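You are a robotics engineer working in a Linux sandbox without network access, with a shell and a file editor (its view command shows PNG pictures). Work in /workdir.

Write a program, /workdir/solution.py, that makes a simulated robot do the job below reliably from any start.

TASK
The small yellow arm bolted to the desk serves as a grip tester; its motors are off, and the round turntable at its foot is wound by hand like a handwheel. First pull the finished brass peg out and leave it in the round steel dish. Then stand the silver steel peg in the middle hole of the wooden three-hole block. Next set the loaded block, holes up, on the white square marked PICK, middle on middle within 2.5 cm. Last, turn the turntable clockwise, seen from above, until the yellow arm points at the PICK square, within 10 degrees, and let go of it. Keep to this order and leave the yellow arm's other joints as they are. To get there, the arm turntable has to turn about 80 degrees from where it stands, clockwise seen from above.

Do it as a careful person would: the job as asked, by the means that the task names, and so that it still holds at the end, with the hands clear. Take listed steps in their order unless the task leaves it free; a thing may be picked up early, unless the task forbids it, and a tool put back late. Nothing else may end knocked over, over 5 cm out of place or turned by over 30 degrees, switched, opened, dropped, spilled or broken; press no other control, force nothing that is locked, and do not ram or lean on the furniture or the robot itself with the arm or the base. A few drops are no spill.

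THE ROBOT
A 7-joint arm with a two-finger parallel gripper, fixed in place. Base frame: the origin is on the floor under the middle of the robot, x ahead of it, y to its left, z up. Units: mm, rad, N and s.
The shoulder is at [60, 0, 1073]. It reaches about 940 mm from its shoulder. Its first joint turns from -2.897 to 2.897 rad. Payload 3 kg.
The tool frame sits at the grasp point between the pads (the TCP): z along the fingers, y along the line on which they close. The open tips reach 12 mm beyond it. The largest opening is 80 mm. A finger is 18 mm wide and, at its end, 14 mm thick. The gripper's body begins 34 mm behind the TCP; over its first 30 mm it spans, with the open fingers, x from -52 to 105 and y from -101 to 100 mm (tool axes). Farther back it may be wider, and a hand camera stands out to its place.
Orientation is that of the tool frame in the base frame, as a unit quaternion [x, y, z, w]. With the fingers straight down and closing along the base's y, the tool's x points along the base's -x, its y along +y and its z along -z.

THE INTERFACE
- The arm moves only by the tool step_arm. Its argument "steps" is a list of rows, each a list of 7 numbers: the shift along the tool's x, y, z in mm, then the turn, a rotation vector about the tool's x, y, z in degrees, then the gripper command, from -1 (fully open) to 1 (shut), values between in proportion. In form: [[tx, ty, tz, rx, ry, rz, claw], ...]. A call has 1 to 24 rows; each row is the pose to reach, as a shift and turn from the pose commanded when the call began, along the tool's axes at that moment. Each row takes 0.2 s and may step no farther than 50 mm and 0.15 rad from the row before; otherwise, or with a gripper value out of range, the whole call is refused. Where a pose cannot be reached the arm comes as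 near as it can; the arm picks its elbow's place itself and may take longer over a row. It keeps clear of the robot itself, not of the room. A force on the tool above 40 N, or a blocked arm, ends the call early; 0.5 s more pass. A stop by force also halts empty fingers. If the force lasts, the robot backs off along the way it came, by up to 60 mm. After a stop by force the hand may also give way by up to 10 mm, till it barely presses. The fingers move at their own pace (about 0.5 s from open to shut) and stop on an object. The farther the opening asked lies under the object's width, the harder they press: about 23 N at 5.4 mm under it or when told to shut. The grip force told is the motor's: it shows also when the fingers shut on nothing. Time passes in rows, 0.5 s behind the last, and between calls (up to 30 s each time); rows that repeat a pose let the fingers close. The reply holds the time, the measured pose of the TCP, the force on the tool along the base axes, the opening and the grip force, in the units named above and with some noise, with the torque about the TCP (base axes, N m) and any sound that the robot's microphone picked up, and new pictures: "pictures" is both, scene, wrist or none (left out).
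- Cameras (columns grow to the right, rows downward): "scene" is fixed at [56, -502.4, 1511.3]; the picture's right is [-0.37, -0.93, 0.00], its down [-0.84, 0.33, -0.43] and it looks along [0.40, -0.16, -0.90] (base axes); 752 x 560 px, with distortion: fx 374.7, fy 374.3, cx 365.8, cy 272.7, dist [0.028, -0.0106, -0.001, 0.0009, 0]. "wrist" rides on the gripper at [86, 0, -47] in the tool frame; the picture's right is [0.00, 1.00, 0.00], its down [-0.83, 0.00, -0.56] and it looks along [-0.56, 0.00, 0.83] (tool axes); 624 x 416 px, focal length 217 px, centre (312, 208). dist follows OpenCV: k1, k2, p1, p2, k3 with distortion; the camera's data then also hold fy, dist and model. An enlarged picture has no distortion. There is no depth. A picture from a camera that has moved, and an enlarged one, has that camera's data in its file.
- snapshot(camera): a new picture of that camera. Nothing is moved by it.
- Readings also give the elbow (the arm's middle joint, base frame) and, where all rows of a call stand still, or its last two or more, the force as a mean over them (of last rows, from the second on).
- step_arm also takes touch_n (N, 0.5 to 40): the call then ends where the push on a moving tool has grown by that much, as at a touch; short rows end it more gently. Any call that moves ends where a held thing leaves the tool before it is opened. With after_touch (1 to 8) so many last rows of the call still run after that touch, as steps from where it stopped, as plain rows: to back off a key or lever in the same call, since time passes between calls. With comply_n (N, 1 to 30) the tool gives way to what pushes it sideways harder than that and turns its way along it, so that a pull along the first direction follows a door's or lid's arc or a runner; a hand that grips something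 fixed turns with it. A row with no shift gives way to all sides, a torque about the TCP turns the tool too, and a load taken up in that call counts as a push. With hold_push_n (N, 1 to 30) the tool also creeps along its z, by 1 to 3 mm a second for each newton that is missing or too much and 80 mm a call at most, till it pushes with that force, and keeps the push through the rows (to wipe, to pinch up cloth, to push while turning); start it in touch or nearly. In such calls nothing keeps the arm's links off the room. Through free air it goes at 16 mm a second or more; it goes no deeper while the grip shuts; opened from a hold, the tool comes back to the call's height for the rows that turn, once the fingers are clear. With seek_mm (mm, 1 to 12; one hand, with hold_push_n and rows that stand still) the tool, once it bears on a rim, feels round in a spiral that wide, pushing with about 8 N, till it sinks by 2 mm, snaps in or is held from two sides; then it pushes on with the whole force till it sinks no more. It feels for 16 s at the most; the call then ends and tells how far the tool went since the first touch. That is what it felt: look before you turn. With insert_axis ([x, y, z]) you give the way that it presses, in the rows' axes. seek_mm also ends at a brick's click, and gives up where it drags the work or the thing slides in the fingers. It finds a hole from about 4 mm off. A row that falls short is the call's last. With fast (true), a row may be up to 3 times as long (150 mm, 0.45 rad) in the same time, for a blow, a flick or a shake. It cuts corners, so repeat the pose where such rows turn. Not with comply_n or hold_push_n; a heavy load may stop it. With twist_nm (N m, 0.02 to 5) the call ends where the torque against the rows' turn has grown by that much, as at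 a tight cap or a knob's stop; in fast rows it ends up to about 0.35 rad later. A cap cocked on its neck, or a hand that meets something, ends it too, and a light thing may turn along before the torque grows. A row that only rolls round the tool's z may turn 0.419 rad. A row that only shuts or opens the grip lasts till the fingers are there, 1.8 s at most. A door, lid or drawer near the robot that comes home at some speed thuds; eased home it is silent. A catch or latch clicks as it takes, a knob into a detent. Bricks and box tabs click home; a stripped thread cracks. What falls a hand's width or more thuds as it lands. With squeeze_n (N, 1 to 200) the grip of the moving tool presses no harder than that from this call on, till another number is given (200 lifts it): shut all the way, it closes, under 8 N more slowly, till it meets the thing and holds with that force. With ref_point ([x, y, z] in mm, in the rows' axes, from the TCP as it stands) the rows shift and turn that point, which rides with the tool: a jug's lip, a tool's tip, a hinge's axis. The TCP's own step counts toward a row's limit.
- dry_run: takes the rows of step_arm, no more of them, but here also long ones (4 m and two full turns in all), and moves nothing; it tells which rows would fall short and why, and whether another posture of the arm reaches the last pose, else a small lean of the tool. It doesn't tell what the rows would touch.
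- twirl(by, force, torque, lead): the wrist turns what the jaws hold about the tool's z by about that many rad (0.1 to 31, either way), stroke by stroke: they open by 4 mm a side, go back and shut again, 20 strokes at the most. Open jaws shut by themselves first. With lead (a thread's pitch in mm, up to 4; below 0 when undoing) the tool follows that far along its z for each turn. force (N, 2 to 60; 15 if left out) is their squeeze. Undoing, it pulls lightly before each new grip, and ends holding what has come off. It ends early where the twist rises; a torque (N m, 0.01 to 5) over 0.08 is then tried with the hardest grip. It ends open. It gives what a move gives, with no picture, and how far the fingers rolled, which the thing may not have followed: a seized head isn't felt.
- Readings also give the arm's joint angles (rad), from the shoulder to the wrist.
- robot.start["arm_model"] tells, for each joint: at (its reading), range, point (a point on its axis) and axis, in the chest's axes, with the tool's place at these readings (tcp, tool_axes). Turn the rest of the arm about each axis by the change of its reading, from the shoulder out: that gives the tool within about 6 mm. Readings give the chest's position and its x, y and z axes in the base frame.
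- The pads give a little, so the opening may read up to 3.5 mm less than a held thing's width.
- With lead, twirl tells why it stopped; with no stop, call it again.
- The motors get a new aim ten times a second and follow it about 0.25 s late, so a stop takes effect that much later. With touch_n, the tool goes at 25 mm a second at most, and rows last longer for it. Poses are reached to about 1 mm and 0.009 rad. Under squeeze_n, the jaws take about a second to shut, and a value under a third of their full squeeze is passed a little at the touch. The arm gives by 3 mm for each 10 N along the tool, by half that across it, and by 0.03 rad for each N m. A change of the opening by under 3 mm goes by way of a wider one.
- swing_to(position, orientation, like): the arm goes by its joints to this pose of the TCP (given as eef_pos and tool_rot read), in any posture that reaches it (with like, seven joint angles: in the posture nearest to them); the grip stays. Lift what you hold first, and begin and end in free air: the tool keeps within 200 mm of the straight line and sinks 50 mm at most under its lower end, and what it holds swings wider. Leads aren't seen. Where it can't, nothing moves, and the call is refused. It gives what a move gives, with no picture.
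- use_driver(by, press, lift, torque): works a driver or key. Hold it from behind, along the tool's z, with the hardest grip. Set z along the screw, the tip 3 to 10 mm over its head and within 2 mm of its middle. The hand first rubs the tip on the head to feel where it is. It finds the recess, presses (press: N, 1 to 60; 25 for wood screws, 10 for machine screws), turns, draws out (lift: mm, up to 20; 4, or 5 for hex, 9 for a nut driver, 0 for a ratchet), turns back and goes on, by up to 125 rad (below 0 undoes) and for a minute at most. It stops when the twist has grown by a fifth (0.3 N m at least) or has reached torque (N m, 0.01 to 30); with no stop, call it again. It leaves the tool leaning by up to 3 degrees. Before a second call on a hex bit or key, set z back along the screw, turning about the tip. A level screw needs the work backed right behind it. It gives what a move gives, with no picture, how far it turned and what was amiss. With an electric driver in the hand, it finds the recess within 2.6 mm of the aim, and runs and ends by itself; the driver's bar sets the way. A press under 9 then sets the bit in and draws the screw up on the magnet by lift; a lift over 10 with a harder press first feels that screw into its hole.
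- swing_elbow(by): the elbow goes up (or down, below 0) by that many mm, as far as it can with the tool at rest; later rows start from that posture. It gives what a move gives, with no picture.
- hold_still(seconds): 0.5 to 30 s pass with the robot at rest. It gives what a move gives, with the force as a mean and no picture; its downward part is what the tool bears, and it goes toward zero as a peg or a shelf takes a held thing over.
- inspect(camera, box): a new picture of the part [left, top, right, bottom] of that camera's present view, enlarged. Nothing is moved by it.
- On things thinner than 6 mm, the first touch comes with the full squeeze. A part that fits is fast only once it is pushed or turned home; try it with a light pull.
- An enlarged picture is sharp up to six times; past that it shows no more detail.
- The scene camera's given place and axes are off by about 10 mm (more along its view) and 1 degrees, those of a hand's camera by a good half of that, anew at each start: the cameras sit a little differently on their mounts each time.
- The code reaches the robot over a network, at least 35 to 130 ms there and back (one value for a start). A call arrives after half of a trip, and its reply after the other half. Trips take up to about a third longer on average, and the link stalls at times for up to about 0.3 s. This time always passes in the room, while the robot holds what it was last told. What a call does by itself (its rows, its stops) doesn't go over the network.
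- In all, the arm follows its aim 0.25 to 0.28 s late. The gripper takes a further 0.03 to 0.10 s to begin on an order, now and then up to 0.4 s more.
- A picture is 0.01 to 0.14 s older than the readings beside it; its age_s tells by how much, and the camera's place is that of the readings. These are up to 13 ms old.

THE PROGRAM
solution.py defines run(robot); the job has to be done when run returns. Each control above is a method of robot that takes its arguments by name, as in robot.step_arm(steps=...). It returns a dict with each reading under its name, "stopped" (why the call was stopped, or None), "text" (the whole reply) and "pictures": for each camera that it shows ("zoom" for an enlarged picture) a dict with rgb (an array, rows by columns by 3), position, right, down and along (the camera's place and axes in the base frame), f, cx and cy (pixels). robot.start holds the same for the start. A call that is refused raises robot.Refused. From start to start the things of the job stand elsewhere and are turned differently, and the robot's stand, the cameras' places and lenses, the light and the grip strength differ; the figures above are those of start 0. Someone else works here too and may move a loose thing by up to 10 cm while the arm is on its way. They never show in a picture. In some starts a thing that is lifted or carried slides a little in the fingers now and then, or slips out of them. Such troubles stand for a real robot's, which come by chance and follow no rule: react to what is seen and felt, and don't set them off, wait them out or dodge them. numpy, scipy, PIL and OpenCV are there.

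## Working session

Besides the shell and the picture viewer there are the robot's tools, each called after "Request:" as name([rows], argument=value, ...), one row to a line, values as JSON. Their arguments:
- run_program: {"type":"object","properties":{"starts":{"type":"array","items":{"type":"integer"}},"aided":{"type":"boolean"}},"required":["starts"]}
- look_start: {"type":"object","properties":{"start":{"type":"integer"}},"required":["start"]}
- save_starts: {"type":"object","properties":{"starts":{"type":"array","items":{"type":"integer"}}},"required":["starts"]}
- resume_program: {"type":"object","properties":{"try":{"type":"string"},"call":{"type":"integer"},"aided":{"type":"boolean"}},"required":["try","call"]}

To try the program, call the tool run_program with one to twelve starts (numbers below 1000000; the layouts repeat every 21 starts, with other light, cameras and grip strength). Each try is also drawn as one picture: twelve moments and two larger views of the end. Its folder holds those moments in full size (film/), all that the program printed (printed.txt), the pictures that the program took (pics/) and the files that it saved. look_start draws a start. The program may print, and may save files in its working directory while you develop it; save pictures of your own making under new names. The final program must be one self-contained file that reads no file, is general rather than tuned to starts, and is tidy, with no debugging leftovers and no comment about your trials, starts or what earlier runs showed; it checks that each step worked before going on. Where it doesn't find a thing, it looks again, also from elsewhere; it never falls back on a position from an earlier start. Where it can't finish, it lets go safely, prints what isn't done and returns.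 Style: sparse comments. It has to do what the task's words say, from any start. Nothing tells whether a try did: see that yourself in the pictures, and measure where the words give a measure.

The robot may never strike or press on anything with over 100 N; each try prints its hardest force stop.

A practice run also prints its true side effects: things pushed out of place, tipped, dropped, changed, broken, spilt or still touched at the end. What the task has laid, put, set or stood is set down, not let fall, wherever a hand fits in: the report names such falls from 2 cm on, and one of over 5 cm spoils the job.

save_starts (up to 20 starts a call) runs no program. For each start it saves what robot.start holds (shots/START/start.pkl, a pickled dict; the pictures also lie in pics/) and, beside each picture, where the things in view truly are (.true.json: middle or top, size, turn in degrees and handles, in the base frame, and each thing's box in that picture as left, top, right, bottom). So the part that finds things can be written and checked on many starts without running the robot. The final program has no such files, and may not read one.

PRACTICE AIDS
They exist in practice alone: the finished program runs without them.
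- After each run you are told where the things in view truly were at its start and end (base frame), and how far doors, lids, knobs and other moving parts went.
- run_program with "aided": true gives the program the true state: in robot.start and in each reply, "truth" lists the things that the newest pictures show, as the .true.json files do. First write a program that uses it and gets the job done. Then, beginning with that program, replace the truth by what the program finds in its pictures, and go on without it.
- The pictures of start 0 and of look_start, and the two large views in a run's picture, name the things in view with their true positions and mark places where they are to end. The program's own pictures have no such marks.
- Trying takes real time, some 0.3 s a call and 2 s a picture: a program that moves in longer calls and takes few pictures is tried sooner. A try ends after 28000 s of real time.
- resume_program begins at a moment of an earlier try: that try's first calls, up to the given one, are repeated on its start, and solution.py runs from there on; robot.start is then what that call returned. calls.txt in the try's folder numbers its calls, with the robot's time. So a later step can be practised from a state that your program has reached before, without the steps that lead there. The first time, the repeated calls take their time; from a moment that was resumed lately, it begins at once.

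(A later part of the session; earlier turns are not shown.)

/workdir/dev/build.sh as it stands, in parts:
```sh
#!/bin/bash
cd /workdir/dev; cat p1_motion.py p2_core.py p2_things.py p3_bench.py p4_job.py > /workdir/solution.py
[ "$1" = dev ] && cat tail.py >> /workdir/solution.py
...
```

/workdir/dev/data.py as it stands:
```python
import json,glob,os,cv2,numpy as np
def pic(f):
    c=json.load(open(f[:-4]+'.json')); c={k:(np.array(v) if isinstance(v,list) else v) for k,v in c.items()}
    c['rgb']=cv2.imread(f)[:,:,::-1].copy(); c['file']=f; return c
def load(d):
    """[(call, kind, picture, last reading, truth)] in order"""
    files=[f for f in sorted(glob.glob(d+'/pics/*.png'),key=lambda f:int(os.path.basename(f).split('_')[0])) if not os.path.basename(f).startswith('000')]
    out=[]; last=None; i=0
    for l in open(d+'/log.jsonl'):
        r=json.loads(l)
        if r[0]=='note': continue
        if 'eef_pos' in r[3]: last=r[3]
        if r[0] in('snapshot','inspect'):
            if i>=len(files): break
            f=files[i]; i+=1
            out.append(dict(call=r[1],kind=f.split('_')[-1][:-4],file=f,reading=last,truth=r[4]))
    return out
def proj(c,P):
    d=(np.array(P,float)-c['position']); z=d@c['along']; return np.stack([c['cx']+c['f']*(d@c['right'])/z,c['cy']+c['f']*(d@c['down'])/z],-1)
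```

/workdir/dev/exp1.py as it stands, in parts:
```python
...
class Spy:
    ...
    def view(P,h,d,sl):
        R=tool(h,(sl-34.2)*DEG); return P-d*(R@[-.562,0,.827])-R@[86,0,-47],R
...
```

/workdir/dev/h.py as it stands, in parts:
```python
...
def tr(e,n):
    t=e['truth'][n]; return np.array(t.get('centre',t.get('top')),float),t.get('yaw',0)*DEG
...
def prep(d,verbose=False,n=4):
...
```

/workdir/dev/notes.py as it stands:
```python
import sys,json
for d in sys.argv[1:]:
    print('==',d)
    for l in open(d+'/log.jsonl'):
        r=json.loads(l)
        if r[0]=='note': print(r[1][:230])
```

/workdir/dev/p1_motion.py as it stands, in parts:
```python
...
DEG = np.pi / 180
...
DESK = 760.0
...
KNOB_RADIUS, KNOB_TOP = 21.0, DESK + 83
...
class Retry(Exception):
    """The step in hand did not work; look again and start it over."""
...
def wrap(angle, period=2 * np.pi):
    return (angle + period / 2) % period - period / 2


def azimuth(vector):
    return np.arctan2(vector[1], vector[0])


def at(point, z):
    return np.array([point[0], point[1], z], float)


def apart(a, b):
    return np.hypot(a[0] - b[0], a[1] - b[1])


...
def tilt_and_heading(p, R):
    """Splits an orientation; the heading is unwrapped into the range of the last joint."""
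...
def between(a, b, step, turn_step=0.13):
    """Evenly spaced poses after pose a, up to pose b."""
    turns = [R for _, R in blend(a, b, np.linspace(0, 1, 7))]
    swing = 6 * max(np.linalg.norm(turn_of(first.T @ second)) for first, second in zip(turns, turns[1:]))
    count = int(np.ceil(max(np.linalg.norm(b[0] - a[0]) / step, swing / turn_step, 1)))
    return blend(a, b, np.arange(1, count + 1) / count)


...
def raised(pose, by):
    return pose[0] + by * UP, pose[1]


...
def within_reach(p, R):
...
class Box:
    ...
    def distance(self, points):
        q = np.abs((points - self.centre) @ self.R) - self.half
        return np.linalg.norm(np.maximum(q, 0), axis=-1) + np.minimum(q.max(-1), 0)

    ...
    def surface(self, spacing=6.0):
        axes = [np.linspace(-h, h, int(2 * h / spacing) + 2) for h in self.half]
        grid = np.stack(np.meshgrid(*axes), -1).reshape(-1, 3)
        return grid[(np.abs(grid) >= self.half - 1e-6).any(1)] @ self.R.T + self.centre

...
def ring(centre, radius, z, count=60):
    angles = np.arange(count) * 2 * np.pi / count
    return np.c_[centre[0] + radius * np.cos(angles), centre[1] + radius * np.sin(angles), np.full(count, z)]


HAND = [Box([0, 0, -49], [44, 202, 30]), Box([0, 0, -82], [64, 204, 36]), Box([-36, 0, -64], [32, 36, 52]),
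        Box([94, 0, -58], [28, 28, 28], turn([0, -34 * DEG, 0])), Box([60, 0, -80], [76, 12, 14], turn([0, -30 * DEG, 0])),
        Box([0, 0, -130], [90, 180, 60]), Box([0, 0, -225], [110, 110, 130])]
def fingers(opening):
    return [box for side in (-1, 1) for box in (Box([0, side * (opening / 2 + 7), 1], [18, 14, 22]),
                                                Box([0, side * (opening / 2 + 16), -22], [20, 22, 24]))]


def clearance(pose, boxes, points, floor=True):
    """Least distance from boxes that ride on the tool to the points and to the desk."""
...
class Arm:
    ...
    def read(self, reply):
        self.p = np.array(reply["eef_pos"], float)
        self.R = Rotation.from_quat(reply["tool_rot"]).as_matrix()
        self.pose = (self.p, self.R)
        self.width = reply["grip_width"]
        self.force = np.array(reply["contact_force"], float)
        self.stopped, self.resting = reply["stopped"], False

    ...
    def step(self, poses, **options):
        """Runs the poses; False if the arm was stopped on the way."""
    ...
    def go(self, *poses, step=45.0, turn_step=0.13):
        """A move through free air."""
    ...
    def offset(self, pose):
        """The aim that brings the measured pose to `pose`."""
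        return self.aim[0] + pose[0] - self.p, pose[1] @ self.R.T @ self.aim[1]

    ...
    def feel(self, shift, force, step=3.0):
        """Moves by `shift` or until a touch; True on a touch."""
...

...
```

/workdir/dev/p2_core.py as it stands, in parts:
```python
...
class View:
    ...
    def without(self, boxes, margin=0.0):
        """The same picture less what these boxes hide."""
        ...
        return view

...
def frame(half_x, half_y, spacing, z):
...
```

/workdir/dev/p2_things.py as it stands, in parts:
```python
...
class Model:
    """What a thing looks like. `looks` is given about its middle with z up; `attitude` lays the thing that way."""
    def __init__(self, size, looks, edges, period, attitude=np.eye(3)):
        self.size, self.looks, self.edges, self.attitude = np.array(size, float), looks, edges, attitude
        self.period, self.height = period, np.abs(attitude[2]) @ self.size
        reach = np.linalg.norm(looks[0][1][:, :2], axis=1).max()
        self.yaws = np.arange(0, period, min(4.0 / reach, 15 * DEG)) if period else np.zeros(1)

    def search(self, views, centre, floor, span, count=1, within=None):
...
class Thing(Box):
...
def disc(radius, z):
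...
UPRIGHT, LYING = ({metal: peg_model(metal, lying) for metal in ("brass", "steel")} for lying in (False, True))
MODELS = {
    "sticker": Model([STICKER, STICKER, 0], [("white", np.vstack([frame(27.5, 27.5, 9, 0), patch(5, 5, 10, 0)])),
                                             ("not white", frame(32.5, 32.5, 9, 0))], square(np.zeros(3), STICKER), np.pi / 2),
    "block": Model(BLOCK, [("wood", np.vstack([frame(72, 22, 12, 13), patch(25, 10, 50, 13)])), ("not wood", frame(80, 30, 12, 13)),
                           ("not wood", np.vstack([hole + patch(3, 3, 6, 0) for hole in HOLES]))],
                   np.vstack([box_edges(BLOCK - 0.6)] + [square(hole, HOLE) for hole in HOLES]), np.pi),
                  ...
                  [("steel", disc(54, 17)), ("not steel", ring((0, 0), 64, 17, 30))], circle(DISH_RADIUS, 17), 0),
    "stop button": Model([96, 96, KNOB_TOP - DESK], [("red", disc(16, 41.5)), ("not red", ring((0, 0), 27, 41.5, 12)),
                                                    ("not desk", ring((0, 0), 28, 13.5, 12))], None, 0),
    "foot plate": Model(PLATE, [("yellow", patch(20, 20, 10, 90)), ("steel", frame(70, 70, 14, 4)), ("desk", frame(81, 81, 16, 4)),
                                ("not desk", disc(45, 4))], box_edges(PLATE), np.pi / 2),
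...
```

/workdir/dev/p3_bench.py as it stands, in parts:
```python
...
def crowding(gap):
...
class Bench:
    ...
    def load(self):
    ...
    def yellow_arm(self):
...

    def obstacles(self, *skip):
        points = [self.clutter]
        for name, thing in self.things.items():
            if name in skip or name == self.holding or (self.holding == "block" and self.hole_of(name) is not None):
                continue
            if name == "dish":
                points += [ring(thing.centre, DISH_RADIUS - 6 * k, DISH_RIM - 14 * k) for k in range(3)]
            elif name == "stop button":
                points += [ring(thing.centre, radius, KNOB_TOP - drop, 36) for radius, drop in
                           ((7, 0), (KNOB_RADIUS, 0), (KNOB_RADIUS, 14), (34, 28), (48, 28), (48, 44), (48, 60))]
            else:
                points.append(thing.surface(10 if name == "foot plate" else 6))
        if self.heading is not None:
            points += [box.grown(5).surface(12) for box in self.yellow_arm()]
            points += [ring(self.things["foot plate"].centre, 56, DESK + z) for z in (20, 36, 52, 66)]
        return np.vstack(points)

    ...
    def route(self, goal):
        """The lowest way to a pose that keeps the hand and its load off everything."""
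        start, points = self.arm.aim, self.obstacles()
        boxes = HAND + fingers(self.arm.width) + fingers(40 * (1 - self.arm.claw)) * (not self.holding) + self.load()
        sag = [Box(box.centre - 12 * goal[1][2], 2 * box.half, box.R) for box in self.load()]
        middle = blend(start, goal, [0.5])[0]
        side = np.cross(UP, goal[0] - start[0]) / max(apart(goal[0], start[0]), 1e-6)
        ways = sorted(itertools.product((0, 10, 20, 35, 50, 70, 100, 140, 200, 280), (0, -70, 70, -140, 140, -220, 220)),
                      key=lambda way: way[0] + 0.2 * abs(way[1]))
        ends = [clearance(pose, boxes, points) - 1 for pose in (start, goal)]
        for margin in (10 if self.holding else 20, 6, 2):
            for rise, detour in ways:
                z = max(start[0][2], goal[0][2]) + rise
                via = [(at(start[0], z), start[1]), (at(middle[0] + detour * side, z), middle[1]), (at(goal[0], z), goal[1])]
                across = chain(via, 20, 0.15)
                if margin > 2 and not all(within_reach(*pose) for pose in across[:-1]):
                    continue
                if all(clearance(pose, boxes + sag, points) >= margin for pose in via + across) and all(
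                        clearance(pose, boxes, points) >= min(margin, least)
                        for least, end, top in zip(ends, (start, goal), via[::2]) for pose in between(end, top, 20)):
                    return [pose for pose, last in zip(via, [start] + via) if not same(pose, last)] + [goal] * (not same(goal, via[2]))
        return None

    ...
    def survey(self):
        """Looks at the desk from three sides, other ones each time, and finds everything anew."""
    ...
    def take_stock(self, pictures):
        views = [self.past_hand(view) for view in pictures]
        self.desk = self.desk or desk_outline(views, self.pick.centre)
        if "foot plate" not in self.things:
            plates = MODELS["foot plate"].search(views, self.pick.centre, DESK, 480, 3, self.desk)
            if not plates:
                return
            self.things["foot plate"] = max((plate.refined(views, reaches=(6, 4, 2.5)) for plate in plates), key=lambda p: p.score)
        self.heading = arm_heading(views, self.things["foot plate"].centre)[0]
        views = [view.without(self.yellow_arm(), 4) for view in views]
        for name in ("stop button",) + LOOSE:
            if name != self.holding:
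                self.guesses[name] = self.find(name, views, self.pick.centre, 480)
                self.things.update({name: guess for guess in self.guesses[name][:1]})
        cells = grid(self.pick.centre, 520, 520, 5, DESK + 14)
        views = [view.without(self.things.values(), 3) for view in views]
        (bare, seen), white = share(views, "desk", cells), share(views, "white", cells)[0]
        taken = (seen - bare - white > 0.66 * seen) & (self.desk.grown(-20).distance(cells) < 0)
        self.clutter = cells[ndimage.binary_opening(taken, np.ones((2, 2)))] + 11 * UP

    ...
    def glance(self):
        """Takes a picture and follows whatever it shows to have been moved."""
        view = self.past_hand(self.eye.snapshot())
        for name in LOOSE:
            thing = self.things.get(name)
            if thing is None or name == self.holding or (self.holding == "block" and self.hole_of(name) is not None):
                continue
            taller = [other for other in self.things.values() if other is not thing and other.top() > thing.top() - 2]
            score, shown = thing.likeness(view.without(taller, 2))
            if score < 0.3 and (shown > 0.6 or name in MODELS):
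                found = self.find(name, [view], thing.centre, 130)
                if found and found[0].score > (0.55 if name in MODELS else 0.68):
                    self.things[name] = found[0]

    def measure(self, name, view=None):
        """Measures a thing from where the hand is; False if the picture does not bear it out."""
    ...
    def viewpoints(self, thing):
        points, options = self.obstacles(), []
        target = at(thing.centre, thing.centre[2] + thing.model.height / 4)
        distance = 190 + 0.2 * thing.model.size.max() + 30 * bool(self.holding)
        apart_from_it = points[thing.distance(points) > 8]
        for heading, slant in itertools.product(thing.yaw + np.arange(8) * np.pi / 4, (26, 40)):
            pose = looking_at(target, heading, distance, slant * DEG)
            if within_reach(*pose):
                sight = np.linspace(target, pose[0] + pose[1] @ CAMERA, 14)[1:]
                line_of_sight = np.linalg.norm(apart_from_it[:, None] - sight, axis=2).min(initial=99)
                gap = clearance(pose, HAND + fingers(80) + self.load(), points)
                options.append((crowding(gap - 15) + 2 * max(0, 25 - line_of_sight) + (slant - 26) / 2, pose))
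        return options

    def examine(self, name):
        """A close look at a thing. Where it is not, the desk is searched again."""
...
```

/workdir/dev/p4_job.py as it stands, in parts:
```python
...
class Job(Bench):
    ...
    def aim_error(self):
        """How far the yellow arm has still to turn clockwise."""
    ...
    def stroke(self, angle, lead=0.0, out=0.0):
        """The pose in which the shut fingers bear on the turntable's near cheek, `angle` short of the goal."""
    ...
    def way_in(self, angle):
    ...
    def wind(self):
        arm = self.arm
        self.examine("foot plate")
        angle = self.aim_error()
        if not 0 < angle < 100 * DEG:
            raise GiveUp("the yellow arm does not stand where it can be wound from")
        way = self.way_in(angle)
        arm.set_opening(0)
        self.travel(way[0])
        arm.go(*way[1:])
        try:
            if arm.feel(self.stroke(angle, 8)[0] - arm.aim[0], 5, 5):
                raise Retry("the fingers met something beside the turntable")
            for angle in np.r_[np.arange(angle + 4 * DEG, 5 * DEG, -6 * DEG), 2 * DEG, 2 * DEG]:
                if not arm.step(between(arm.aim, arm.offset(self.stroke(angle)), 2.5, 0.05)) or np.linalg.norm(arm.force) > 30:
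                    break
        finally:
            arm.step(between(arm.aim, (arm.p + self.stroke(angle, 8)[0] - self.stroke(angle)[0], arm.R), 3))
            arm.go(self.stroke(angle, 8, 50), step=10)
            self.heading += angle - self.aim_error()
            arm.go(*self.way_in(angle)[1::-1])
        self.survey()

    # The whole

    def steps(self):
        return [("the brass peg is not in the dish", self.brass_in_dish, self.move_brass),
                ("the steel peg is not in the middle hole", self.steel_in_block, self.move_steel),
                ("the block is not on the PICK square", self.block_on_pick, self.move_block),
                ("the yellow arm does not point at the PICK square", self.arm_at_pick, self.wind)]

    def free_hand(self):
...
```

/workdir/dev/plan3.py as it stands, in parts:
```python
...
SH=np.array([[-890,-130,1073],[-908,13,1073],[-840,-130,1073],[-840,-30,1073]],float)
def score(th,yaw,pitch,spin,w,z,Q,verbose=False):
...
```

Request:
run_program(starts=[1], aided=true)

```text
start 1: the program ran to its end; ended at 271 s after 212 calls; force stops 4, the hardest at 52 N; side effects: none; picture: runs/011_start1/film.png
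truly, at the start (base frame, mm): brass peg middle [487.0, 298.0, 796.0], turned -90.0 degrees; steel parts dish middle [758.0, 325.0, 777.0], turned -90.0 degrees; steel peg middle [540.0, 310.0, 790.0], turned -90.0 degrees; peg hole b top [487.0, 248.0, 766.0], turned -90.0 degrees; peg block middle [487.0, 248.0, 773.0], turned -90.0 degrees; pick sticker top [670.0, 80.0, 760.0], turned -90.0 degrees; arm turntable middle [900.0, 80.0, 852.0], turned to 80.0 degrees (shut 0.0, open 90.0); emergency stop knob middle [640.0, 330.0, 836.0], slid to 0.0 (shut 0.0, open 7.0)
truly, at the end (base frame, mm): brass peg middle [753.0, 332.0, 778.0], turned -150.0 degrees; steel parts dish middle [758.0, 325.0, 777.0], turned -90.0 degrees; steel peg middle [670.0, 80.0, 796.0], turned -91.0 degrees; peg hole b top [670.0, 80.0, 766.0], turned -91.0 degrees; peg block middle [670.0, 80.0, 773.0], turned -91.0 degrees; pick sticker top [670.0, 80.0, 760.0], turned -90.0 degrees; arm turntable middle [900.0, 80.0, 852.0], turned to 85.9 degrees (shut 0.0, open 90.0); upper arm link middle [895.0, 8.0, 928.0], turned to 53.8 degrees (shut 0.0, open 85.0); forearm link middle [886.0, -112.0, 940.0], turned to 54.9 degrees (shut 0.0, open 120.0); bench scale tare button middle [864.0, 260.0, 779.0], slid to -0.0 (shut 0.0, open 2.0); left gripper jaw middle [857.0, -138.0, 852.0], slid to 0.0 (shut 0.0, open 21.0); right gripper jaw middle [911.0, -142.0, 852.0], slid to 0.0 (shut 0.0, open 21.0); arm wrist link middle [883.0, -153.0, 889.0], turned to 89.9 degrees (shut 0.0, open 90.0); bench scale middle [950.0, 315.0, 769.0], turned -90.0 degrees; sponge middle [1020.0, -140.0, 776.0]; emergency stop knob middle [640.0, 330.0, 836.0], slid to 0.0 (shut 0.0, open 7.0)
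truly, parts that move: arm turntable turns from 0 (shut) to 90 (open) degrees: 80 at the start, 80 to 85.9 on the way, 85.9 at the end; emergency stop knob slides from 0 (shut) to 7 (open) mm: 0 at the start, 0 to 0 on the way, 0 at the end; forearm link turns from 0 (shut) to 120 (open) degrees: 55 at the start, 54.9 to 55.1 on the way, 54.9 at the end; upper arm link turns from 0 (shut) to 85 (open) degrees: 35 at the start, 35 to 53.8 on the way, 53.8 at the end; left gripper jaw slides from 0 (shut) to 21 (open) mm: 0 at the start, 0 to 0 on the way, 0 at the end; arm wrist link turns from 0 (shut) to 90 (open) degrees: 90 at the start, 89.9 to 90 on the way, 89.9 at the end; bench scale tare button slides from 0 (shut) to 2 (open) mm: -0 at the start, -0 to -0 on the way, -0 at the end; right gripper jaw slides from 0 (shut) to 21 (open) mm: 0 at the start, 0 to 0 on the way, 0 at the end
Looking again: a move was stopped: stopped in row 20: the force on the tool passed its limit at 43 N (the readings are from after the stop); the commanded pose is now the measured one.
Looking again: a move was stopped: stopped in row 3: the force on the tool passed its limit at 40 N (the readings are from after the stop); the commanded pose is now the measured one.
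Looking again: a move was stopped: stopped in row 18: the force on the tool passed its limit at 52 N (the readings are from after the stop); the commanded pose is now the measured one.
Looking again: the arm fell short of a pose.
Looking again: a move was stopped: stopped in row 20: the force on the tool passed its limit at 40 N (the readings are from after the stop); the commanded pose is now the measured one.
Stopped: the yellow arm does not stand where it can be wound from.
Not done: the yellow arm does not point at the PICK square.
```

```bash
cd /workdir; python3 dev/notes.py runs/011_start1 | cut -c1-180
```

```text
== runs/011_start1
[17] stock 4.6s clutter 2201 theta 82.27 80.0 pick [-0.3 -0.1  0. ] mount [-1.4 -1.2 -3. ]
[17]      foot plate  err [-1.9 -1.1] yaw 0.0 sc 0.66 []
[17]      stop button  err [ 1.7 -2.1] yaw 0.0 sc 0.88 [0.88]
[17]      block  err [ 2.7 -0.1] yaw 1.3 sc 0.74 [0.74]
[17]      dish  err [-0.3 -1.1] yaw 0.0 sc 0.81 [0.81, 0.46]
[17]      brass  err [ 1.5 -0.1  0. ] yaw 1.3 sc 0.66 [0.66, 0.45, 0.35, 0.3]
[17]      steel  err [-0.3 -2.6  0. ] yaw 15.0 sc 0.71 [0.71, 0.54, 0.52, 0.52]
[29] stock 6.2s clutter 2256 theta 82.88 80.0 pick [-0.2 -0.1  0. ] mount [-3.3 -4.3 -4.4]
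[29]      foot plate  err [-1.1  0.4] yaw 0.0 sc 0.67 []
[29]      stop button  err [-2.2 -2.1] yaw 0.0 sc 0.88 [0.88]
[29]      block  err [-1.2 -0.1] yaw 1.3 sc 0.78 [0.78]
[29]      dish  err [-0.2 -1.1] yaw 0.0 sc 0.83 [0.83, 0.46]
[29]      brass  err [-2.3 -0.1  0. ] yaw 1.3 sc 0.70 [0.7, 0.42, 0.37, 0.36]
[29]      steel  err [-2.7 -2.6  0. ] yaw 0.0 sc 0.74 [0.74, 0.55, 0.55, 0.54]
[29] >> move_brass
[33]   GLANCE moved dish [757.8 323.9 777. ] -> [755.8 325.9 777. ]  err [-2.2  0.9] yaw 0.0 sc 0.62
[34]   measure brass True  err [-0.2 -0.1  0. ] yaw 1.1 sc 0.94 col 0.93 shown 1.00
[35]   choose 0.7s cost 0 of 18 [486.8 297.9 816. ] head 1 tilt 36 32
[39]   measure brass True  err [-0.9 -0.1  0. ] yaw 1.6 sc 1.00 col 0.96 shown 1.00
[41]   feel False [ -0.   -0.  -34.3] went [  0.1  -0.8 -35.7] z 814.6
[45]   held [10.  -0.4 16.3] tilt 2.1 true [10.5 -0.6 16.4] 0
[46]   choose 3.0s cost 4 of 33 [764.4 311.9 800.9] head -60 tilt 28
[49]   held [10.1  0.1 16.3] tilt 61.9 true [10.   0.2 16.1] 64
[51]   measure dish True  err [-0.   0.9] yaw -0.0 sc 0.80 col 0.69 shown 0.44
[53]   feel True [ -0.   -0.  -20.6] went [  1.   -1.  -11.7] z 799.8
[60]   measure brass True lying err [ 0.4 -0.1 -1.1] yaw -89.8 sc 1.00 col 1.00 shown 1.00
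[60] >> move_steel
[65]   measure steel True  err [0.  0.2 0. ] yaw -0.7 sc 1.00 col 1.00 shown 1.00
[66]   choose 0.6s cost 0 of 6 [540.  310.2 804. ] head -1 tilt 0 32
[70]   measure steel True  err [-0.5  0.2  0. ] yaw 1.3 sc 1.00 col 0.99 shown 1.00
[74] MOVED peg block [487.0, 248.0, 773.0] -> [490.0, 308.0, 773.0] -92.0 0
[74]   feel False [ -0.   -0.  -34.5] went [  0.7  -1.  -33.2] z 805.3
[78]   held [ 0.5  0.2 15.3] tilt 0.2 true [ 0.4  0.3 15.1] 0
[79]   choose 0.7s cost 3 of 3 [486.3 247.7 831.3] head 1 tilt 0
[82]   held [ 0.3  0.1 15.3] tilt 0.2 true [-0.3  0.3 15.6] 0
[83]   GLANCE moved block [485.8 247.9 773. ] -> [487.8 305.9 773. ]  err [-2.2 -2.1] yaw 0.3 sc 0.69
[84]   measure block True  err [-0.7  0.3] yaw 0.7 sc 0.84 col 0.81 shown 0.78
[85]   choose 1.0s cost 3 of 3 [489.6 308.2 831.3] head -1 tilt 0
[88]   held [ 0.2  0.1 15.3] tilt 0.2 true [ 0.6 -0.3 15.2] 0
[90]   measure block True  err [0.2 0.5] yaw 0.4 sc 0.83 col 0.89 shown 0.89
[93]   held [ 0.6 -0.2 15.3] tilt 0.3 true [ 0.3 -0.6 15.2] 0
[93]   measure block True  err [-0.3  0.4] yaw 0.8 sc 0.78 col 0.66 shown 0.44
[95]   feel False [ -0.   -0.  -13.6] went [  0.3   1.  -14. ] z 821.9
[96]   feel True [ -0.   -0.  -16.6] went [ -0.6  -0.6 -10.5] z 811.4
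[102]   GLANCE moved dish [758.  325.9 777. ] -> [756.  323.9 777. ]  err [-2.  -1.1] yaw 0.0 sc 0.57
[103]   measure steel True  err [-0.4 -0.2  0. ] yaw 1.3 sc 1.00 col 0.99 shown 1.00
[103] >> move_block
[104]   choose 0.4s cost 41 of 14 [471.6 308.7 918.4] head -1 tilt 8
[108]   measure block True  err [-0.5  0.4] yaw 0.5 sc 0.90 col 0.47 shown 0.44
[109]   choose 0.7s cost 123 of 15 [491.1 370.4 777. ] head 89 tilt 0 72
[113]   measure block True  err [-0.2  0.1] yaw 0.4 sc 0.89 col 0.30 shown 0.25
[115]   feel False [ -0.  -0. -25.] went [ -0.7   1.2 -23.4] z 778.6
[119]   held [63.  -0.   5.6] tilt 0.2 true [63.3 -0.3  5.4] 0
[120]   choose 2.5s cost 0 of 20 [671.4 142.9 778.6] head 89 tilt 0
[123]   held [63.  -0.   5.6] tilt 0.3 true [62.9 -0.4  6. ] 0
[126]   feel True [ -0.   -0.  -20.7] went [ -0.3  -1.6 -10.2] z 779.1
[129]   choose 0.9s cost 41 of 14 [669.   61.5 918.4] head 89 tilt 8
[133]   measure block True  err [-0.4 -0. ] yaw -0.0 sc 0.84 col 0.40 shown 0.44
[134]   measure steel True  err [-0.3 -0.1  0. ] yaw 0.4 sc 0.94 col 0.99 shown 1.00
[134] >> wind
[135]   choose 1.8s cost 1066 of 2 [847.8  80.1 896.5] head 0 tilt 6
[136] STOPPED stopped in row 20: the force on the tool passed its limit at 43 N (the readings are from after the stop); the commanded pose is now the measured one [-4.4, 0.2, 1.6]
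[136] !! wind Retry('a move was stopped: stopped in row 20: the force on the tool passed its limit at 43 N (the readings are from after the stop); the commanded pose is now the mea
[136] >> free_hand
[138] >> survey
[149] stock 1.4s clutter 2055 theta 78.88 81.4 pick [-0.2 -0.1  0. ] mount [-3.3 -4.3 -4.4]
[149]      foot plate  err [-1.1  0.4] yaw 0.0 sc 0.67 []
[149]      stop button  err [-2.2 -2.1] yaw 0.0 sc 0.92 [0.92]
[149]      block  err [-0.2 -0.1] yaw -0.7 sc 0.52 [0.52]
[149]      dish  err [-0.2 -1.1] yaw 0.0 sc 0.73 [0.73, 0.49]
[149]      brass lying err [-2.7 -3.1  0. ] yaw -89.1 sc 0.79 [0.79, 0.64, 0.46, 0.46]
[149]      steel  err [-0.2 -0.1  0. ] yaw -0.7 sc 1.00 [1.0, 0.67, 0.6, 0.56]
[149] >> wind
[150]   choose 2.1s cost 1101 of 2 [847.8  80.1 896.5] head 0 tilt 6
[152] STOPPED stopped in row 3: the force on the tool passed its limit at 40 N (the readings are from after the stop); the commanded pose is now the measured one [0.3, -0.1, 0.3]
[152] !! wind Retry('a move was stopped: stopped in row 3: the force on the tool passed its limit at 40 N (the readings are from after the stop); the commanded pose is now the meas
[152] >> free_hand
[154] >> survey
[165] stock 2.0s clutter 1613 theta 78.88 81.6 pick [-0.2 -0.1  0. ] mount [-3.3 -4.3 -4.4]
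[165]      foot plate  err [-1.1  0.4] yaw 0.0 sc 0.67 []
[165]      stop button  err [-2.2 -2.1] yaw 0.0 sc 0.86 [0.86, 0.41]
[165]      block  err [-0.2 -0.1] yaw -0.7 sc 0.56 [0.56, 0.31]
[165]      dish  err [-0.2 -1.1] yaw 0.0 sc 0.63 [0.63, 0.48]
[165]      brass lying err [-2.7 -3.1  0. ] yaw -89.1 sc 0.69 [0.69, 0.4]
[165]      steel  err [-0.2 -0.1  0. ] yaw -0.7 sc 0.95 [0.95, 0.56, 0.51, 0.5]
[165] >> wind
[166]   choose 2.6s cost 1101 of 2 [847.8  80.1 896.5] head 0 tilt 6
[167] STOPPED stopped in row 18: the force on the tool passed its limit at 52 N (the readings are from after the stop); the commanded pose is now the measured one [1.0, -1.1, -0.9]
[167] !! wind Retry('a move was stopped: stopped in row 18: the force on the tool passed its limit at 52 N (the readings are from after the stop); the commanded pose is now the mea
[167] >> free_hand
[169] >> survey
[173] !! survey Retry('the arm fell short of a pose')
[173] >> free_hand
[175] >> survey
[188] stock 3.1s clutter 2357 theta 67.88 83.0 pick [-0.2 -0.1  0. ] mount [-3.3 -4.3 -4.4]
[188]      foot plate  err [-1.1  0.4] yaw 0.0 sc 0.67 []
[188]      stop button  err [-2.2 -2.1] yaw 0.0 sc 0.88 [0.88]
[188]      block  err [-0.2 -0.1] yaw -0.7 sc 0.52 [0.52]
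[188]      dish  err [-0.2 -1.1] yaw 0.0 sc 0.65 [0.65, 0.45]
[188]      brass lying err [-2.7 -5.6  0. ] yaw -89.1 sc 0.70 [0.7, 0.48, 0.41, 0.38]
[188]      steel  err [-0.2 -0.1  0. ] yaw -0.7 sc 0.92 [0.92, 0.59, 0.58, 0.54]
[188] >> wind
[189]   choose 2.2s cost 1213 of 2 [847.8  80.1 896.5] head 0 tilt 6
[190] STOPPED stopped in row 20: the force on the tool passed its limit at 40 N (the readings are from after the stop); the commanded pose is now the measured one [0.5, 0.3, 0.0]
[190] !! wind Retry('a move was stopped: stopped in row 20: the force on the tool passed its limit at 40 N (the readings are from after the stop); the commanded pose is now the mea
[190] >> free_hand
[192] >> survey
[203] stock 2.2s clutter 2956 theta -29.62 85.1 pick [-0.2 -0.1  0. ] mount [-3.3 -4.3 -4.4]
[203]      foot plate  err [-1.1  0.4] yaw 0.0 sc 0.67 []
[203]      stop button  err [-2.2 -2.1] yaw 0.0 sc 0.80 [0.8]
[203]      block  err [-0.2 -0.1] yaw -0.7 sc 0.52 [0.52]
[203]      dish  err [-0.2  2.9] yaw 0.0 sc 0.70 [0.7, 0.39]
[203]      brass lying err [-2.7 -4.1  0. ] yaw -89.1 sc 0.82 [0.82, 0.65, 0.55, 0.54]
[203]      steel  err [-0.2 -0.1  0. ] yaw -0.7 sc 1.00 [1.0, 0.63, 0.61, 0.55]
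[203] >> wind
[205]   choose 3.8s cost 1226 of 2 [847.8  80.1 896.5] head 0 tilt 6
[210]   measure foot plate True  err [-0.8  0.9] yaw 0.0 sc 0.71 col 0.02 shown 0.04
[210] !! wind GiveUp('the yellow arm does not stand where it can be wound from')
[210] >> free_hand
[212] END [848.6  80.4 897.6] 85.9
```

```bash
cd /workdir/dev; python3 - <<'E'
s=open('p3_bench.py').read()
s=s.replace('''        ends = [clearance(pose, boxes, points) - 1 for pose in (start, goal)]
''','''        ends = [clearance(pose, boxes, points) - 1 for pose in (start, goal)]
        if ends[1] < 2:
            return None
''')
s=s.replace('''                gap = clearance(pose, HAND + fingers(80) + self.load(), points)
                options.append((crowding(gap - 15) + 2 * max(0, 25 - line_of_sight) + (slant - 26) / 2, pose))
''','''                gap = clearance(pose, HAND + fingers(80) + self.load(), points)
                if gap > 15:
                    options.append((crowding(gap - 15) + 2 * max(0, 25 - line_of_sight) + (slant - 26) / 2, pose))
''')
s=s.replace("apart_from_it = points[thing.distance(points) > 8]","others = points[np.linalg.norm((points - thing.centre)[:, :2], axis=1) > thing.half[:2].max() + 8]").replace("apart_from_it[:, None]","others[:, None]")
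s=s.replace('''                points += [ring(thing.centre, radius, KNOB_TOP - drop, 36) for radius, drop in
                           ((7, 0), (KNOB_RADIUS, 0), (KNOB_RADIUS, 14), (34, 28), (48, 28), (48, 44), (48, 60))]
''','''                points += [thing.surface()] + [ring(thing.centre, radius, KNOB_TOP - drop, 24) for radius, drop in
                                               ((7, 0), (KNOB_RADIUS, 0), (KNOB_RADIUS, 14))]
''')
s=s.replace('''        views = [view.without(self.things.values(), 3) for view in views]
''','''        views = [view.without(self.outlines(), 3) for view in views]
''')
s=s.replace('''    def obstacles(self, *skip):''','''    def outlines(self):
        knobs = [Box(at(thing.centre, KNOB_TOP - 14), [42, 42, 28]) for name, thing in self.things.items() if name == "stop button"]
        return [thing for name, thing in self.things.items() if name != self.holding] + knobs

    def obstacles(self, *skip):''')
s=s.replace("for other in self.things.values() if other is not thing","for other in self.outlines() if other is not thing")
s=s.replace('''                if found and found[0].score > (0.55 if name in MODELS else 0.68):''','''                if found and found[0].score > (0.55 if name in MODELS else 0.68) and apart(found[0].centre, thing.centre) > 4:''')
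open('p3_bench.py','w').write(s)
s=open('p2_things.py').read()
a=s.index('    "stop button": Model('); b=s.index('    "foot plate": Model(')
s=s[:a]+'''    "stop button": Model([76, 76, 56], [("red", disc(16, 55)), ("not red", ring((0, 0), 27, 55, 12)),
                                        ("not desk", frame(31, 31, 8, 28))], None, np.pi / 2),
'''+s[b:]
s=s.replace("reach = np.linalg.norm(looks[0][1][:, :2], axis=1).max()","reach = np.hypot(*self.size[:2]) / 2")
open('p2_things.py','w').write(s)
s=open('p4_job.py').read()
s=s.replace('''        self.examine("foot plate")
        angle = self.aim_error()''','''        if self.heading is None:
            raise Retry("the turntable has not been seen")
        angle = self.aim_error()''')
s=s.replace('''        try:
            if arm.feel(self.stroke(angle, 8)[0]''','''        try:
            if not self.measure("foot plate"):
                self.heading, angle = None, angle
                raise Retry("the turntable is not where it seemed")
            if arm.feel(self.stroke(angle, 8)[0]''')
a=s.index("        arm.go(*way[1:])"); b=s.index("    # The whole")
s=s[:a]+'''        arm.go(*way[1:])
        if not self.measure("foot plate"):
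            arm.go(*way[1::-1])
            del self.things["foot plate"]
            self.heading = None
            raise Retry("the turntable is not where it seemed")
        if not arm.feel(self.stroke(angle, 8)[0] - arm.p, 5, 5):
            for angle in np.r_[np.arange(angle + 4 * DEG, 5 * DEG, -6 * DEG), 2 * DEG, 2 * DEG]:
                if not arm.step(between(arm.aim, arm.offset(self.stroke(angle)), 2.5, 0.05)) or np.linalg.norm(arm.force) > 30:
                    break
            arm.step(between(arm.aim, (arm.p + self.stroke(angle, 8)[0] - self.stroke(angle)[0], arm.R), 3))
        self.heading += angle - self.aim_error()
        arm.go(self.stroke(angle, 8, 50), step=10)
        arm.go(*self.way_in(angle)[1::-1])
        self.survey()

'''+s[b:]
open('p4_job.py','w').write(s)
E
cd ..; cat > dev/t13.py <<'E'
import os; os.environ['PARTS']='p1_motion p2_core p2_things p3_bench p4_job'
exec(open('dev/h.py').read())
class A: width=80; claw=-1
j=Job.__new__(Job); j.arm=A(); j.holding=None; j.clutter=np.zeros((0,3)); j.pick=Box([670,80,760],[60,60,0])
j.things={'foot plate':Thing(MODELS['foot plate'],[900,80,764],0.),'stop button':Thing(MODELS['stop button'],[640,330,788],0.),'dish':Thing(MODELS['dish'],[758,325,777],0.),'steel':Thing(UPRIGHT['steel'],[670,80,796],0.),'block':Thing(MODELS['block'],[670,80,773],np.pi/2)}
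for th in (90,80,60,40,20,10,2):
    j.heading=np.pi+th*DEG; P=j.obstacles(); w=j.way_in(th*DEG); B=HAND+fingers(0)
    print(th,[round(min(clearance(q,B,P) for q in between(a,b,10))) for a,b in zip(w,w[1:]+[j.stroke(th*DEG,8)])],round(clearance(w[0],B,P)),[within_reach(*q) for q in w],[round(tilt_and_heading(*q)[1]/DEG) for q in w],
      'hand',round(clearance(j.stroke(th*DEG),HAND,P)),round(clearance(j.stroke(th*DEG,8,50),HAND,P)))
for d in sorted(glob.glob('runs/008_*')):
    L,lens,views=prep(d); K=tr(L[-1],'pick sticker')[0]; D=azimuth(tr(L[-1],'arm turntable')[0]-K)
    for t in MODELS['stop button'].search(views[1:4],K,DESK,480,2): print(d,(t.centre-tr(L[-1],'emergency stop knob')[0])[:2],round(wrap(t.yaw-D,np.pi/2)/DEG),round(t.score,2))
E
python3 dev/t13.py
```

```text
90 [92, 13, 0] 106 [np.True_, np.True_, np.True_] [180, 154, 168] hand 4 13
80 [96, 13, 1] 108 [np.True_, np.True_, np.True_] [180, 154, 168] hand 3 13
60 [109, 2, -5] 108 [np.True_, np.True_, np.True_] [174, 148, 152] hand 1 2
40 [108, 14, 3] 106 [np.True_, np.True_, np.True_] [168, 142, 151] hand 16 14
20 [90, 9, 1] 84 [np.True_, np.True_, np.True_] [162, 136, 154] hand 12 9
10 [78, 9, 0] 74 [np.True_, np.True_, np.True_] [158, 132, 155] hand 14 9
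2 [70, -2, -6] 66 [np.True_, np.True_, np.True_] [156, 130, 155] hand 11 -2
runs/008_start1 [-2. -2.] 0 0.89
runs/008_start1 [-394. -106.] 0 0.15
runs/008_start2 [-2. -2.] 4 0.9
runs/008_start2 [ 6. 22.] 0 0.18
runs/008_start4 [ 2. -2.] 0 0.86
runs/008_start4 [-390.  -98.] 0 0.14
runs/008_start5 [-2. -2.] 4 0.85
runs/008_start5 [-394.  -94.] -5 0.13
runs/008_start7 [-2. -2.] 0 0.87
runs/008_start7 [ 6. 22.] -26 0.18
runs/008_start8 [-2. -2.] 4 0.87
runs/008_start8 [14. 18.] 38 0.22
```

```bash
cd /workdir; cat > dev/t14.py <<'E'
import os; os.environ['PARTS']='p1_motion p2_core p2_things p3_bench p4_job'
exec(open('dev/h.py').read())
class A: width=80; claw=-1
j=Job.__new__(Job); j.arm=A(); j.holding=None; j.clutter=np.zeros((0,3)); j.pick=Box([670,80,760],[60,60,0])
T={'foot plate':Thing(MODELS['foot plate'],[900,80,764],0.),'stop button':Thing(MODELS['stop button'],[640,330,788],0.),'dish':Thing(MODELS['dish'],[758,325,777],0.),'steel':Thing(UPRIGHT['steel'],[670,80,796],0.),'block':Thing(MODELS['block'],[670,80,773],np.pi/2)}
def near(pose,th,B):
    out={}
    j.heading=None
    for n in T:
        j.things={n:T[n]}; P=j.obstacles(); out[n]=min((round(clearance(pose,[b],P,False),0),i) for i,b in enumerate(B))
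    j.things=T; j.heading=np.pi+th*DEG
    for k,box in enumerate(j.yellow_arm()): out['y%d'%k]=min((round(clearance(pose,[b],box.surface(5),False),0),i) for i,b in enumerate(B))
    out['base']=min((round(clearance(pose,[b],np.vstack([ring([900,80],56,z) for z in (800,812)]+[ring([900,80],50,828)]),False),0),i) for i,b in enumerate(B))
    return {k:(int(v[0]),v[1]) for k,v in out.items() if v[0]<22}
j.things=T
for th in (80,70,60,50,40,20,10,2):
    print(th,near(j.stroke(th*DEG),th,HAND+fingers(0)),'\n     out',near(j.stroke(th*DEG,8,50),th,HAND+fingers(0)),'\n     up',near(raised(j.stroke(th*DEG,8,30),20),th,HAND+fingers(0)))
E
python3 dev/t14.py; cat dev/plan3.py | head -40
```

```text
80 {'steel': (3, 6), 'y0': (1, 7), 'y1': (11, 8), 'base': (7, 7)} 
     out {'steel': (13, 5)} 
     up {'y0': (16, 7), 'y1': (21, 7)}
70 {'steel': (-2, 6), 'y0': (1, 7), 'y1': (12, 8), 'base': (7, 7)} 
     out {'steel': (8, 5)} 
     up {'y0': (17, 7)}
60 {'steel': (1, 6), 'y0': (1, 7), 'y1': (14, 8), 'base': (7, 7)} 
     out {'steel': (2, 5)} 
     up {'y0': (18, 7)}
50 {'steel': (9, 5), 'y0': (0, 7), 'y1': (15, 8), 'base': (8, 7)} 
     out {'steel': (11, 5)} 
     up {'y0': (19, 7)}
40 {'steel': (21, 5), 'y0': (-1, 7), 'y1': (15, 7), 'base': (9, 7)} 
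     out {'stop button': (14, 6)} 
     up {'y0': (20, 7)}
20 {'stop button': (12, 6), 'y0': (-2, 7), 'y1': (13, 7), 'base': (10, 7)} 
     out {'stop button': (9, 6)} 
     up {}
10 {'stop button': (16, 6), 'y0': (-3, 7), 'y1': (12, 7), 'base': (10, 7)} 
     out {'stop button': (12, 6), 'y3': (17, 0)} 
     up {'y3': (9, 1)}
2 {'stop button': (20, 6), 'y0': (-3, 7), 'y1': (11, 7), 'y3': (18, 1), 'base': (10, 7)} 
     out {'stop button': (17, 6), 'y3': (3, 1)} 
     up {'y2': (17, 1), 'y3': (-1, 1)}
import numpy as np,sys
from plan2 import *
def ik6(p,R,sh,q):
    q=q.copy()
    for it in range(40):
        F=frames(q,sh);T=F[-1]
        e=np.r_[p-T[:3,3],200*Rot.from_matrix(R@T[:3,:3].T).as_rotvec()]
        if np.abs(e).max()<.05: break
        J=np.array([np.r_[np.cross(f[:3,2],T[:3,3]-f[:3,3]),200*f[:3,2]]*s for f,s in zip(F[:7],(1,1,0,-1,1,-1,1))]).T
        d=J.T@np.linalg.solve(J@J.T+np.eye(6)*(4+np.linalg.norm(e)),e);q+=d/max(1,np.abs(d).max()/.3)
    return q,np.linalg.norm(e)
def pose(th,yaw,pitch,spin,w,z,depth=6):
    R=tool(np.radians(yaw),np.radians(pitch))@rz(np.radians(spin));A=rz(np.radians(180+th))
    return A@[32,-34,z]-R@[0,-(w/2+14),depth],R
SH=np.array([[-890,-130,1073],[-908,13,1073],[-840,-130,1073],[-840,-30,1073]],float)
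def score(th,yaw,pitch,spin,w,z,Q,verbose=False):
    p,R=pose(th,yaw,pitch,spin,w,z);m=[]
    for i,sh in enumerate(SH):
        q,err=ik6(p,R,sh,Q[i]);e,_=clear(q,w,th,sh)
        if err<1 and verbose: Q[i]=q
        m+=[e['fl']*2,e['ff']*2,(e['fc']+7)*8,e['hl'],e['hc']+4,e['hf'],e['cl'],e['cf'],e['ll'],e['lf'],e['slack']*1.5-err*5]
        if verbose: print('     ',sh[:2],np.round(q,2),round(err,1),' '.join(f'{k}{v:.0f}' for k,v in e.items()))
    m=np.array(m);return -5*np.log(np.exp(-np.clip(m,-100,100)/5).sum())
if __name__=='__main__':
    w=float(sys.argv[1]);z=float(sys.argv[2])
    Q=[np.array([.3,1.2,0,.9,-1.4,1,-1.4]) for s in SH];x=np.array([-50,69,165.])
    for th in (2,15,30,45,60,80):
        x0=x.copy()
        o=minimize(lambda x:-score(th,*x,w,z,Q)+.002*((x-x0)[1:]**2).sum(),x,method='Nelder-Mead',options=dict(initial_simplex=np.vstack([x,x+np.diag([12,6,15])]),maxfev=120));x=o.x
        print(th,np.round(x),round(-o.fun,1));score(th,*x,w,z,Q,True)
```

```bash
cd /workdir/dev; cat plan2.py | tail -42; cat > /tmp/q.py <<'E'
import sys; sys.path.insert(0,'/workdir/dev')
from plan3 import *
for tab in ((75,76,79,80,78),(75,75,75,75,74)):
  Q=[np.array([.3,1.2,0,.9,-1.4,1,-1.4]) for s in SH]
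  for th in (2,25,45,60,70,80):
    x=[np.interp(th,[2,25,45,60,80],v) for v in ([-47,-44,-37,-28,-12],tab,[158,162,173,180,180])]
    import io,contextlib
    f=io.StringIO()
    with contextlib.redirect_stdout(f): score(th,*x,0,846,Q,True)
    print(th,x[1],*f.getvalue().split('\n')[1:3],sep='\n')
E
python3 /tmp/q.py | cut -c1-170
```

```text
    return np.min([sdbox(P,np.array([0,0,875])+RU@[0,0,75],[18,32,94],RU),sdbox(P,[151,0,998],[83,30,17]),sdbox(P,[216,0,950],[16,36,46])],0)
def foot(P):
    return np.min([sdbox(P,[0,33,860],[32,3.5,32]),sdbox(P,[0,-33,860],[32,3.5,32]),sdcyl(P,45,820,828)],0)
def fixed(P): return np.min([sdcyl(P,55,760,820),P[:,2]-766,sdbox(P,[-230,0,773],[25,75,13]),sdbox(P,[-230,0,793],[7,7,33]),sdbox(P,[-150,220,777],[80,140,17]),sdbox(P,[-260,250,800],[35,35,43])],0)
def sph(F):
    return np.vstack([np.c_[S[:,:3]@T[:3,:3].T+T[:3,3],S[:,3]] for S,T in((S5,F[4]),(S6,F[5]),(S7,F[6]))])
def clear(q,w,th,sh):
    F=frames(q,sh);T=F[-1];R=T[:3,:3];p=T[:3,3];A=rz(np.radians(180+th))
    Fi=np.vstack([F1+[0,w/2,0],(F1+[0,w/2,0])*[1,-1,1]])@R.T+p;H=HAND@R.T+p;C=CAM@R.T+p;S=sph(F)
    return dict(fl=links(Fi@A).min(),ff=fixed(Fi).min(),fc=foot(Fi@A).min(),hl=links(H@A).min(),hc=foot(H@A).min(),hf=fixed(H).min(),cl=min(links(C@A).min(),foot(C@A).min()),cf=fixed(C).min(),ll=(links(S[:,:3]@A)-S[:,3]).min(),lf=(fixed(S[:,:3])-S[:,3]).min(),slack=719.3-np.linalg.norm(F[4][:3,3]-sh)),T
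def solve(sh,th,mode,q0,w0):
    A=rz(np.radians(180+th))
    def con(x):
        q,w,z=x[:7],x[7]*100,x[8]*100
        T=frames(q,sh)[-1];R=T[:3,:3]
        if mode=='right':
            s=np.sign(R[:,1]@A@[1,0,0]+R[:,1]@A@[0,1,0]);c=[0,s*w/2,6];tgt=[32,-34,z]
        elif mode=='left':
            s=np.sign(R[:,1]@A@[1,0,0]+R[:,1]@A@[0,1,0]);c=[0,-s*(w/2+14),6];tgt=[32,-34,z]
        elif mode=='far':
            c=[0,0,12];tgt=[26,44,z]
        return (T[:3,3]+R@c-A@tgt)/100
    def ineq(x):
        e,_=clear(x[:7],x[7]*100,th,sh);m=x[9]*100
        return np.array([e['fl']*2-m,e['ff']*2-m,e['fc']+3,e['hl']-m,e['hc']+4-m,e['hf']-m,e['cl']-m,e['cf']-m,e['ll']-m,e['lf']-m,e['slack']*2-m])/100
    o=minimize(lambda x:-x[9],np.r_[q0,w0/100,8.45,0],method='SLSQP',bounds=[(l+.05,h-.05) if i!=2 else(-.1,.1) for i,(l,h) in enumerate(zip(LO,HI))]+[(.3,.8) if mode=='right' else(0,.8),(8.3,8.7),(-1,.3)],constraints=[dict(type='eq',fun=con),dict(type='ineq',fun=ineq)],options=dict(maxiter=60))
    x=o.x;e,T=clear(x[:7],x[7]*100,th,sh);R=T[:3,:3]
    yaw=np.arctan2(R[1,2],R[0,2]);pitch=np.arccos(-R[2,2]);M=tool(yaw,pitch).T@R
    ok=np.abs(con(x)).max()<.01 and ineq(x).min()>-.01
    return (x[9]*100 if ok else -99),f"yaw {np.degrees(yaw):.0f} pitch {np.degrees(pitch):.0f} spin {np.degrees(np.arctan2(M[1,0],M[0,0])):.0f} w {x[7]*100:.0f} z {x[8]*100:.0f} q {np.round(x[:7],1)} "+' '.join(f'{k}{v:.0f}' for k,v in e.items())
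if __name__=='__main__':
  rng=np.random.default_rng(0)
  sh=np.array(eval(sys.argv[1]),float)
  for mode,ths in (('right',(3,)),('left',(3,)),('far',(15,25))):
    for th in ths:
        out=[]
        for k in range(8):
            s=-1 if mode=='far' else 1
            q0=np.array([np.arctan2(-sh[1],-sh[0])+.15*s,1.2,0,.9,-s*rng.uniform(1,2.4),rng.uniform(.6,1.1),rng.uniform(-3.5,2)])
            out.append(solve(sh,th,mode,q0,rng.uniform(30,60) if mode=='right' else 0))
        out.sort(key=lambda b:-b[0]);print(sh,mode,th)
        for b in out[:3]: print('  ',round(b[0]),b[1])
2
75.0
      [-908.   13.] [ 0.15  1.22  0.    0.96 -1.7   0.93 -1.39] 0.0 fl15 ff16 fc-3 hl21 hc32 hf20 cl21 cf111 ll23 lf25 slack21
      [-840. -130.] [ 0.38  1.09  0.    1.19 -1.6   1.12 -1.29] 0.0 fl15 ff16 fc-3 hl21 hc32 hf20 cl21 cf111 ll20 lf25 slack45
25
76.0
      [-908.   13.] [ 0.12  1.14  0.    1.1  -1.82  0.89 -1.21] 0.0 fl16 ff16 fc-2 hl37 hc32 hf19 cl20 cf110 ll89 lf27 slack35
      [-840. -130.] [ 0.35  1.02  0.    1.32 -1.71  1.08 -1.14] 0.0 fl16 ff16 fc-2 hl37 hc32 hf19 cl20 cf110 ll87 lf27 slack64
45
79.0
      [-908.   13.] [ 0.07  1.1   0.    1.19 -2.06  0.82 -0.86] 0.0 fl19 ff16 fc-1 hl39 hc34 hf26 cl24 cf107 ll95 lf33 slack46
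      [-840. -130.] [ 0.31  0.97  0.    1.44 -1.92  1.03 -0.82] 0.0 fl19 ff16 fc-1 hl39 hc34 hf26 cl24 cf107 ll95 lf33 slack83
60
80.0
      [-908.   13.] [ 0.02  1.08  0.    1.22 -2.32  0.71 -0.59] 0.0 fl20 ff16 fc-0 hl39 hc34 hf27 cl28 cf109 ll97 lf26 slack50
      [-840. -130.] [ 0.26  0.93  0.    1.52 -2.15  0.93 -0.58] 0.0 fl20 ff16 fc-0 hl39 hc34 hf27 cl28 cf109 ll97 lf26 slack96
70
79.0
      [-908.   13.] [-0.02  1.08  0.    1.19 -2.53  0.58 -0.46] 0.1 fl19 ff16 fc-0 hl38 hc34 hf27 cl27 cf108 ll96 lf16 slack46
      [-840. -130.] [ 0.21  0.9   0.    1.54 -2.35  0.82 -0.48] 0.0 fl19 ff16 fc0 hl38 hc34 hf27 cl27 cf108 ll96 lf16 slack100
80
78.0
      [-908.   13.] [-0.05  1.11  0.    1.11 -2.79  0.46 -0.28] 0.0 fl19 ff16 fc-0 hl36 hc31 hf26 cl25 cf112 ll95 lf12 slack37
      [-840. -130.] [ 0.16  0.9   0.    1.53 -2.57  0.72 -0.37] 0.0 fl19 ff16 fc-0 hl36 hc31 hf26 cl25 cf112 ll95 lf12 slack98
2
75.0
      [-908.   13.] [ 0.15  1.22  0.    0.96 -1.7   0.93 -1.39] 0.0 fl15 ff16 fc-3 hl21 hc32 hf20 cl21 cf111 ll23 lf25 slack21
      [-840. -130.] [ 0.38  1.09  0.    1.19 -1.6   1.12 -1.29] 0.0 fl15 ff16 fc-3 hl21 hc32 hf20 cl21 cf111 ll20 lf25 slack45
25
75.0
      [-908.   13.] [ 0.11  1.14  0.    1.1  -1.8   0.87 -1.23] 0.0 fl17 ff16 fc-2 hl36 hc32 hf20 cl18 cf111 ll87 lf31 slack35
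      [-840. -130.] [ 0.35  1.01  0.    1.32 -1.69  1.07 -1.15] 0.0 fl17 ff16 fc-2 hl36 hc32 hf20 cl18 cf111 ll86 lf31 slack64
45
75.0
      [-908.   13.] [ 0.06  1.09  0.    1.19 -1.99  0.76 -0.93] 0.0 fl19 ff16 fc-1 hl37 hc31 hf31 cl16 cf114 ll92 lf42 slack45
      [-840. -130.] [ 0.3   0.95  0.    1.44 -1.86  0.96 -0.86] 0.0 fl19 ff16 fc-1 hl37 hc31 hf31 cl16 cf114 ll92 lf43 slack83
60
75.0
      [-908.   13.] [ 0.    1.07  0.    1.2  -2.22  0.61 -0.68] 0.0 fl19 ff16 fc-0 hl36 hc32 hf30 cl19 cf116 ll93 lf35 slack47
      [-840. -130.] [ 0.24  0.91  0.    1.51 -2.09  0.84 -0.64] 0.0 fl19 ff16 fc-0 hl36 hc32 hf30 cl19 cf116 ll93 lf35 slack95
70
74.5
      [-908.   13.] [-0.04  1.09  0.    1.15 -2.45  0.48 -0.55] 0.0 fl18 ff16 fc0 hl36 hc31 hf29 cl19 cf116 ll93 lf27 slack41
      [-840. -130.] [ 0.19  0.89  0.    1.52 -2.29  0.73 -0.54] 0.0 fl18 ff16 fc0 hl36 hc31 hf29 cl19 cf116 ll93 lf27 slack97
80
74.0
      [-908.   13.] [-0.06  1.12  0.    1.05 -2.73  0.35 -0.35] 0.0 fl18 ff16 fc-0 hl34 hc29 hf28 cl18 cf116 ll92 lf26 slack30
      [-840. -130.] [ 0.15  0.89  0.    1.5  -2.52  0.62 -0.42] 0.0 fl18 ff16 fc-0 hl34 hc29 hf28 cl18 cf116 ll92 lf26 slack94
```

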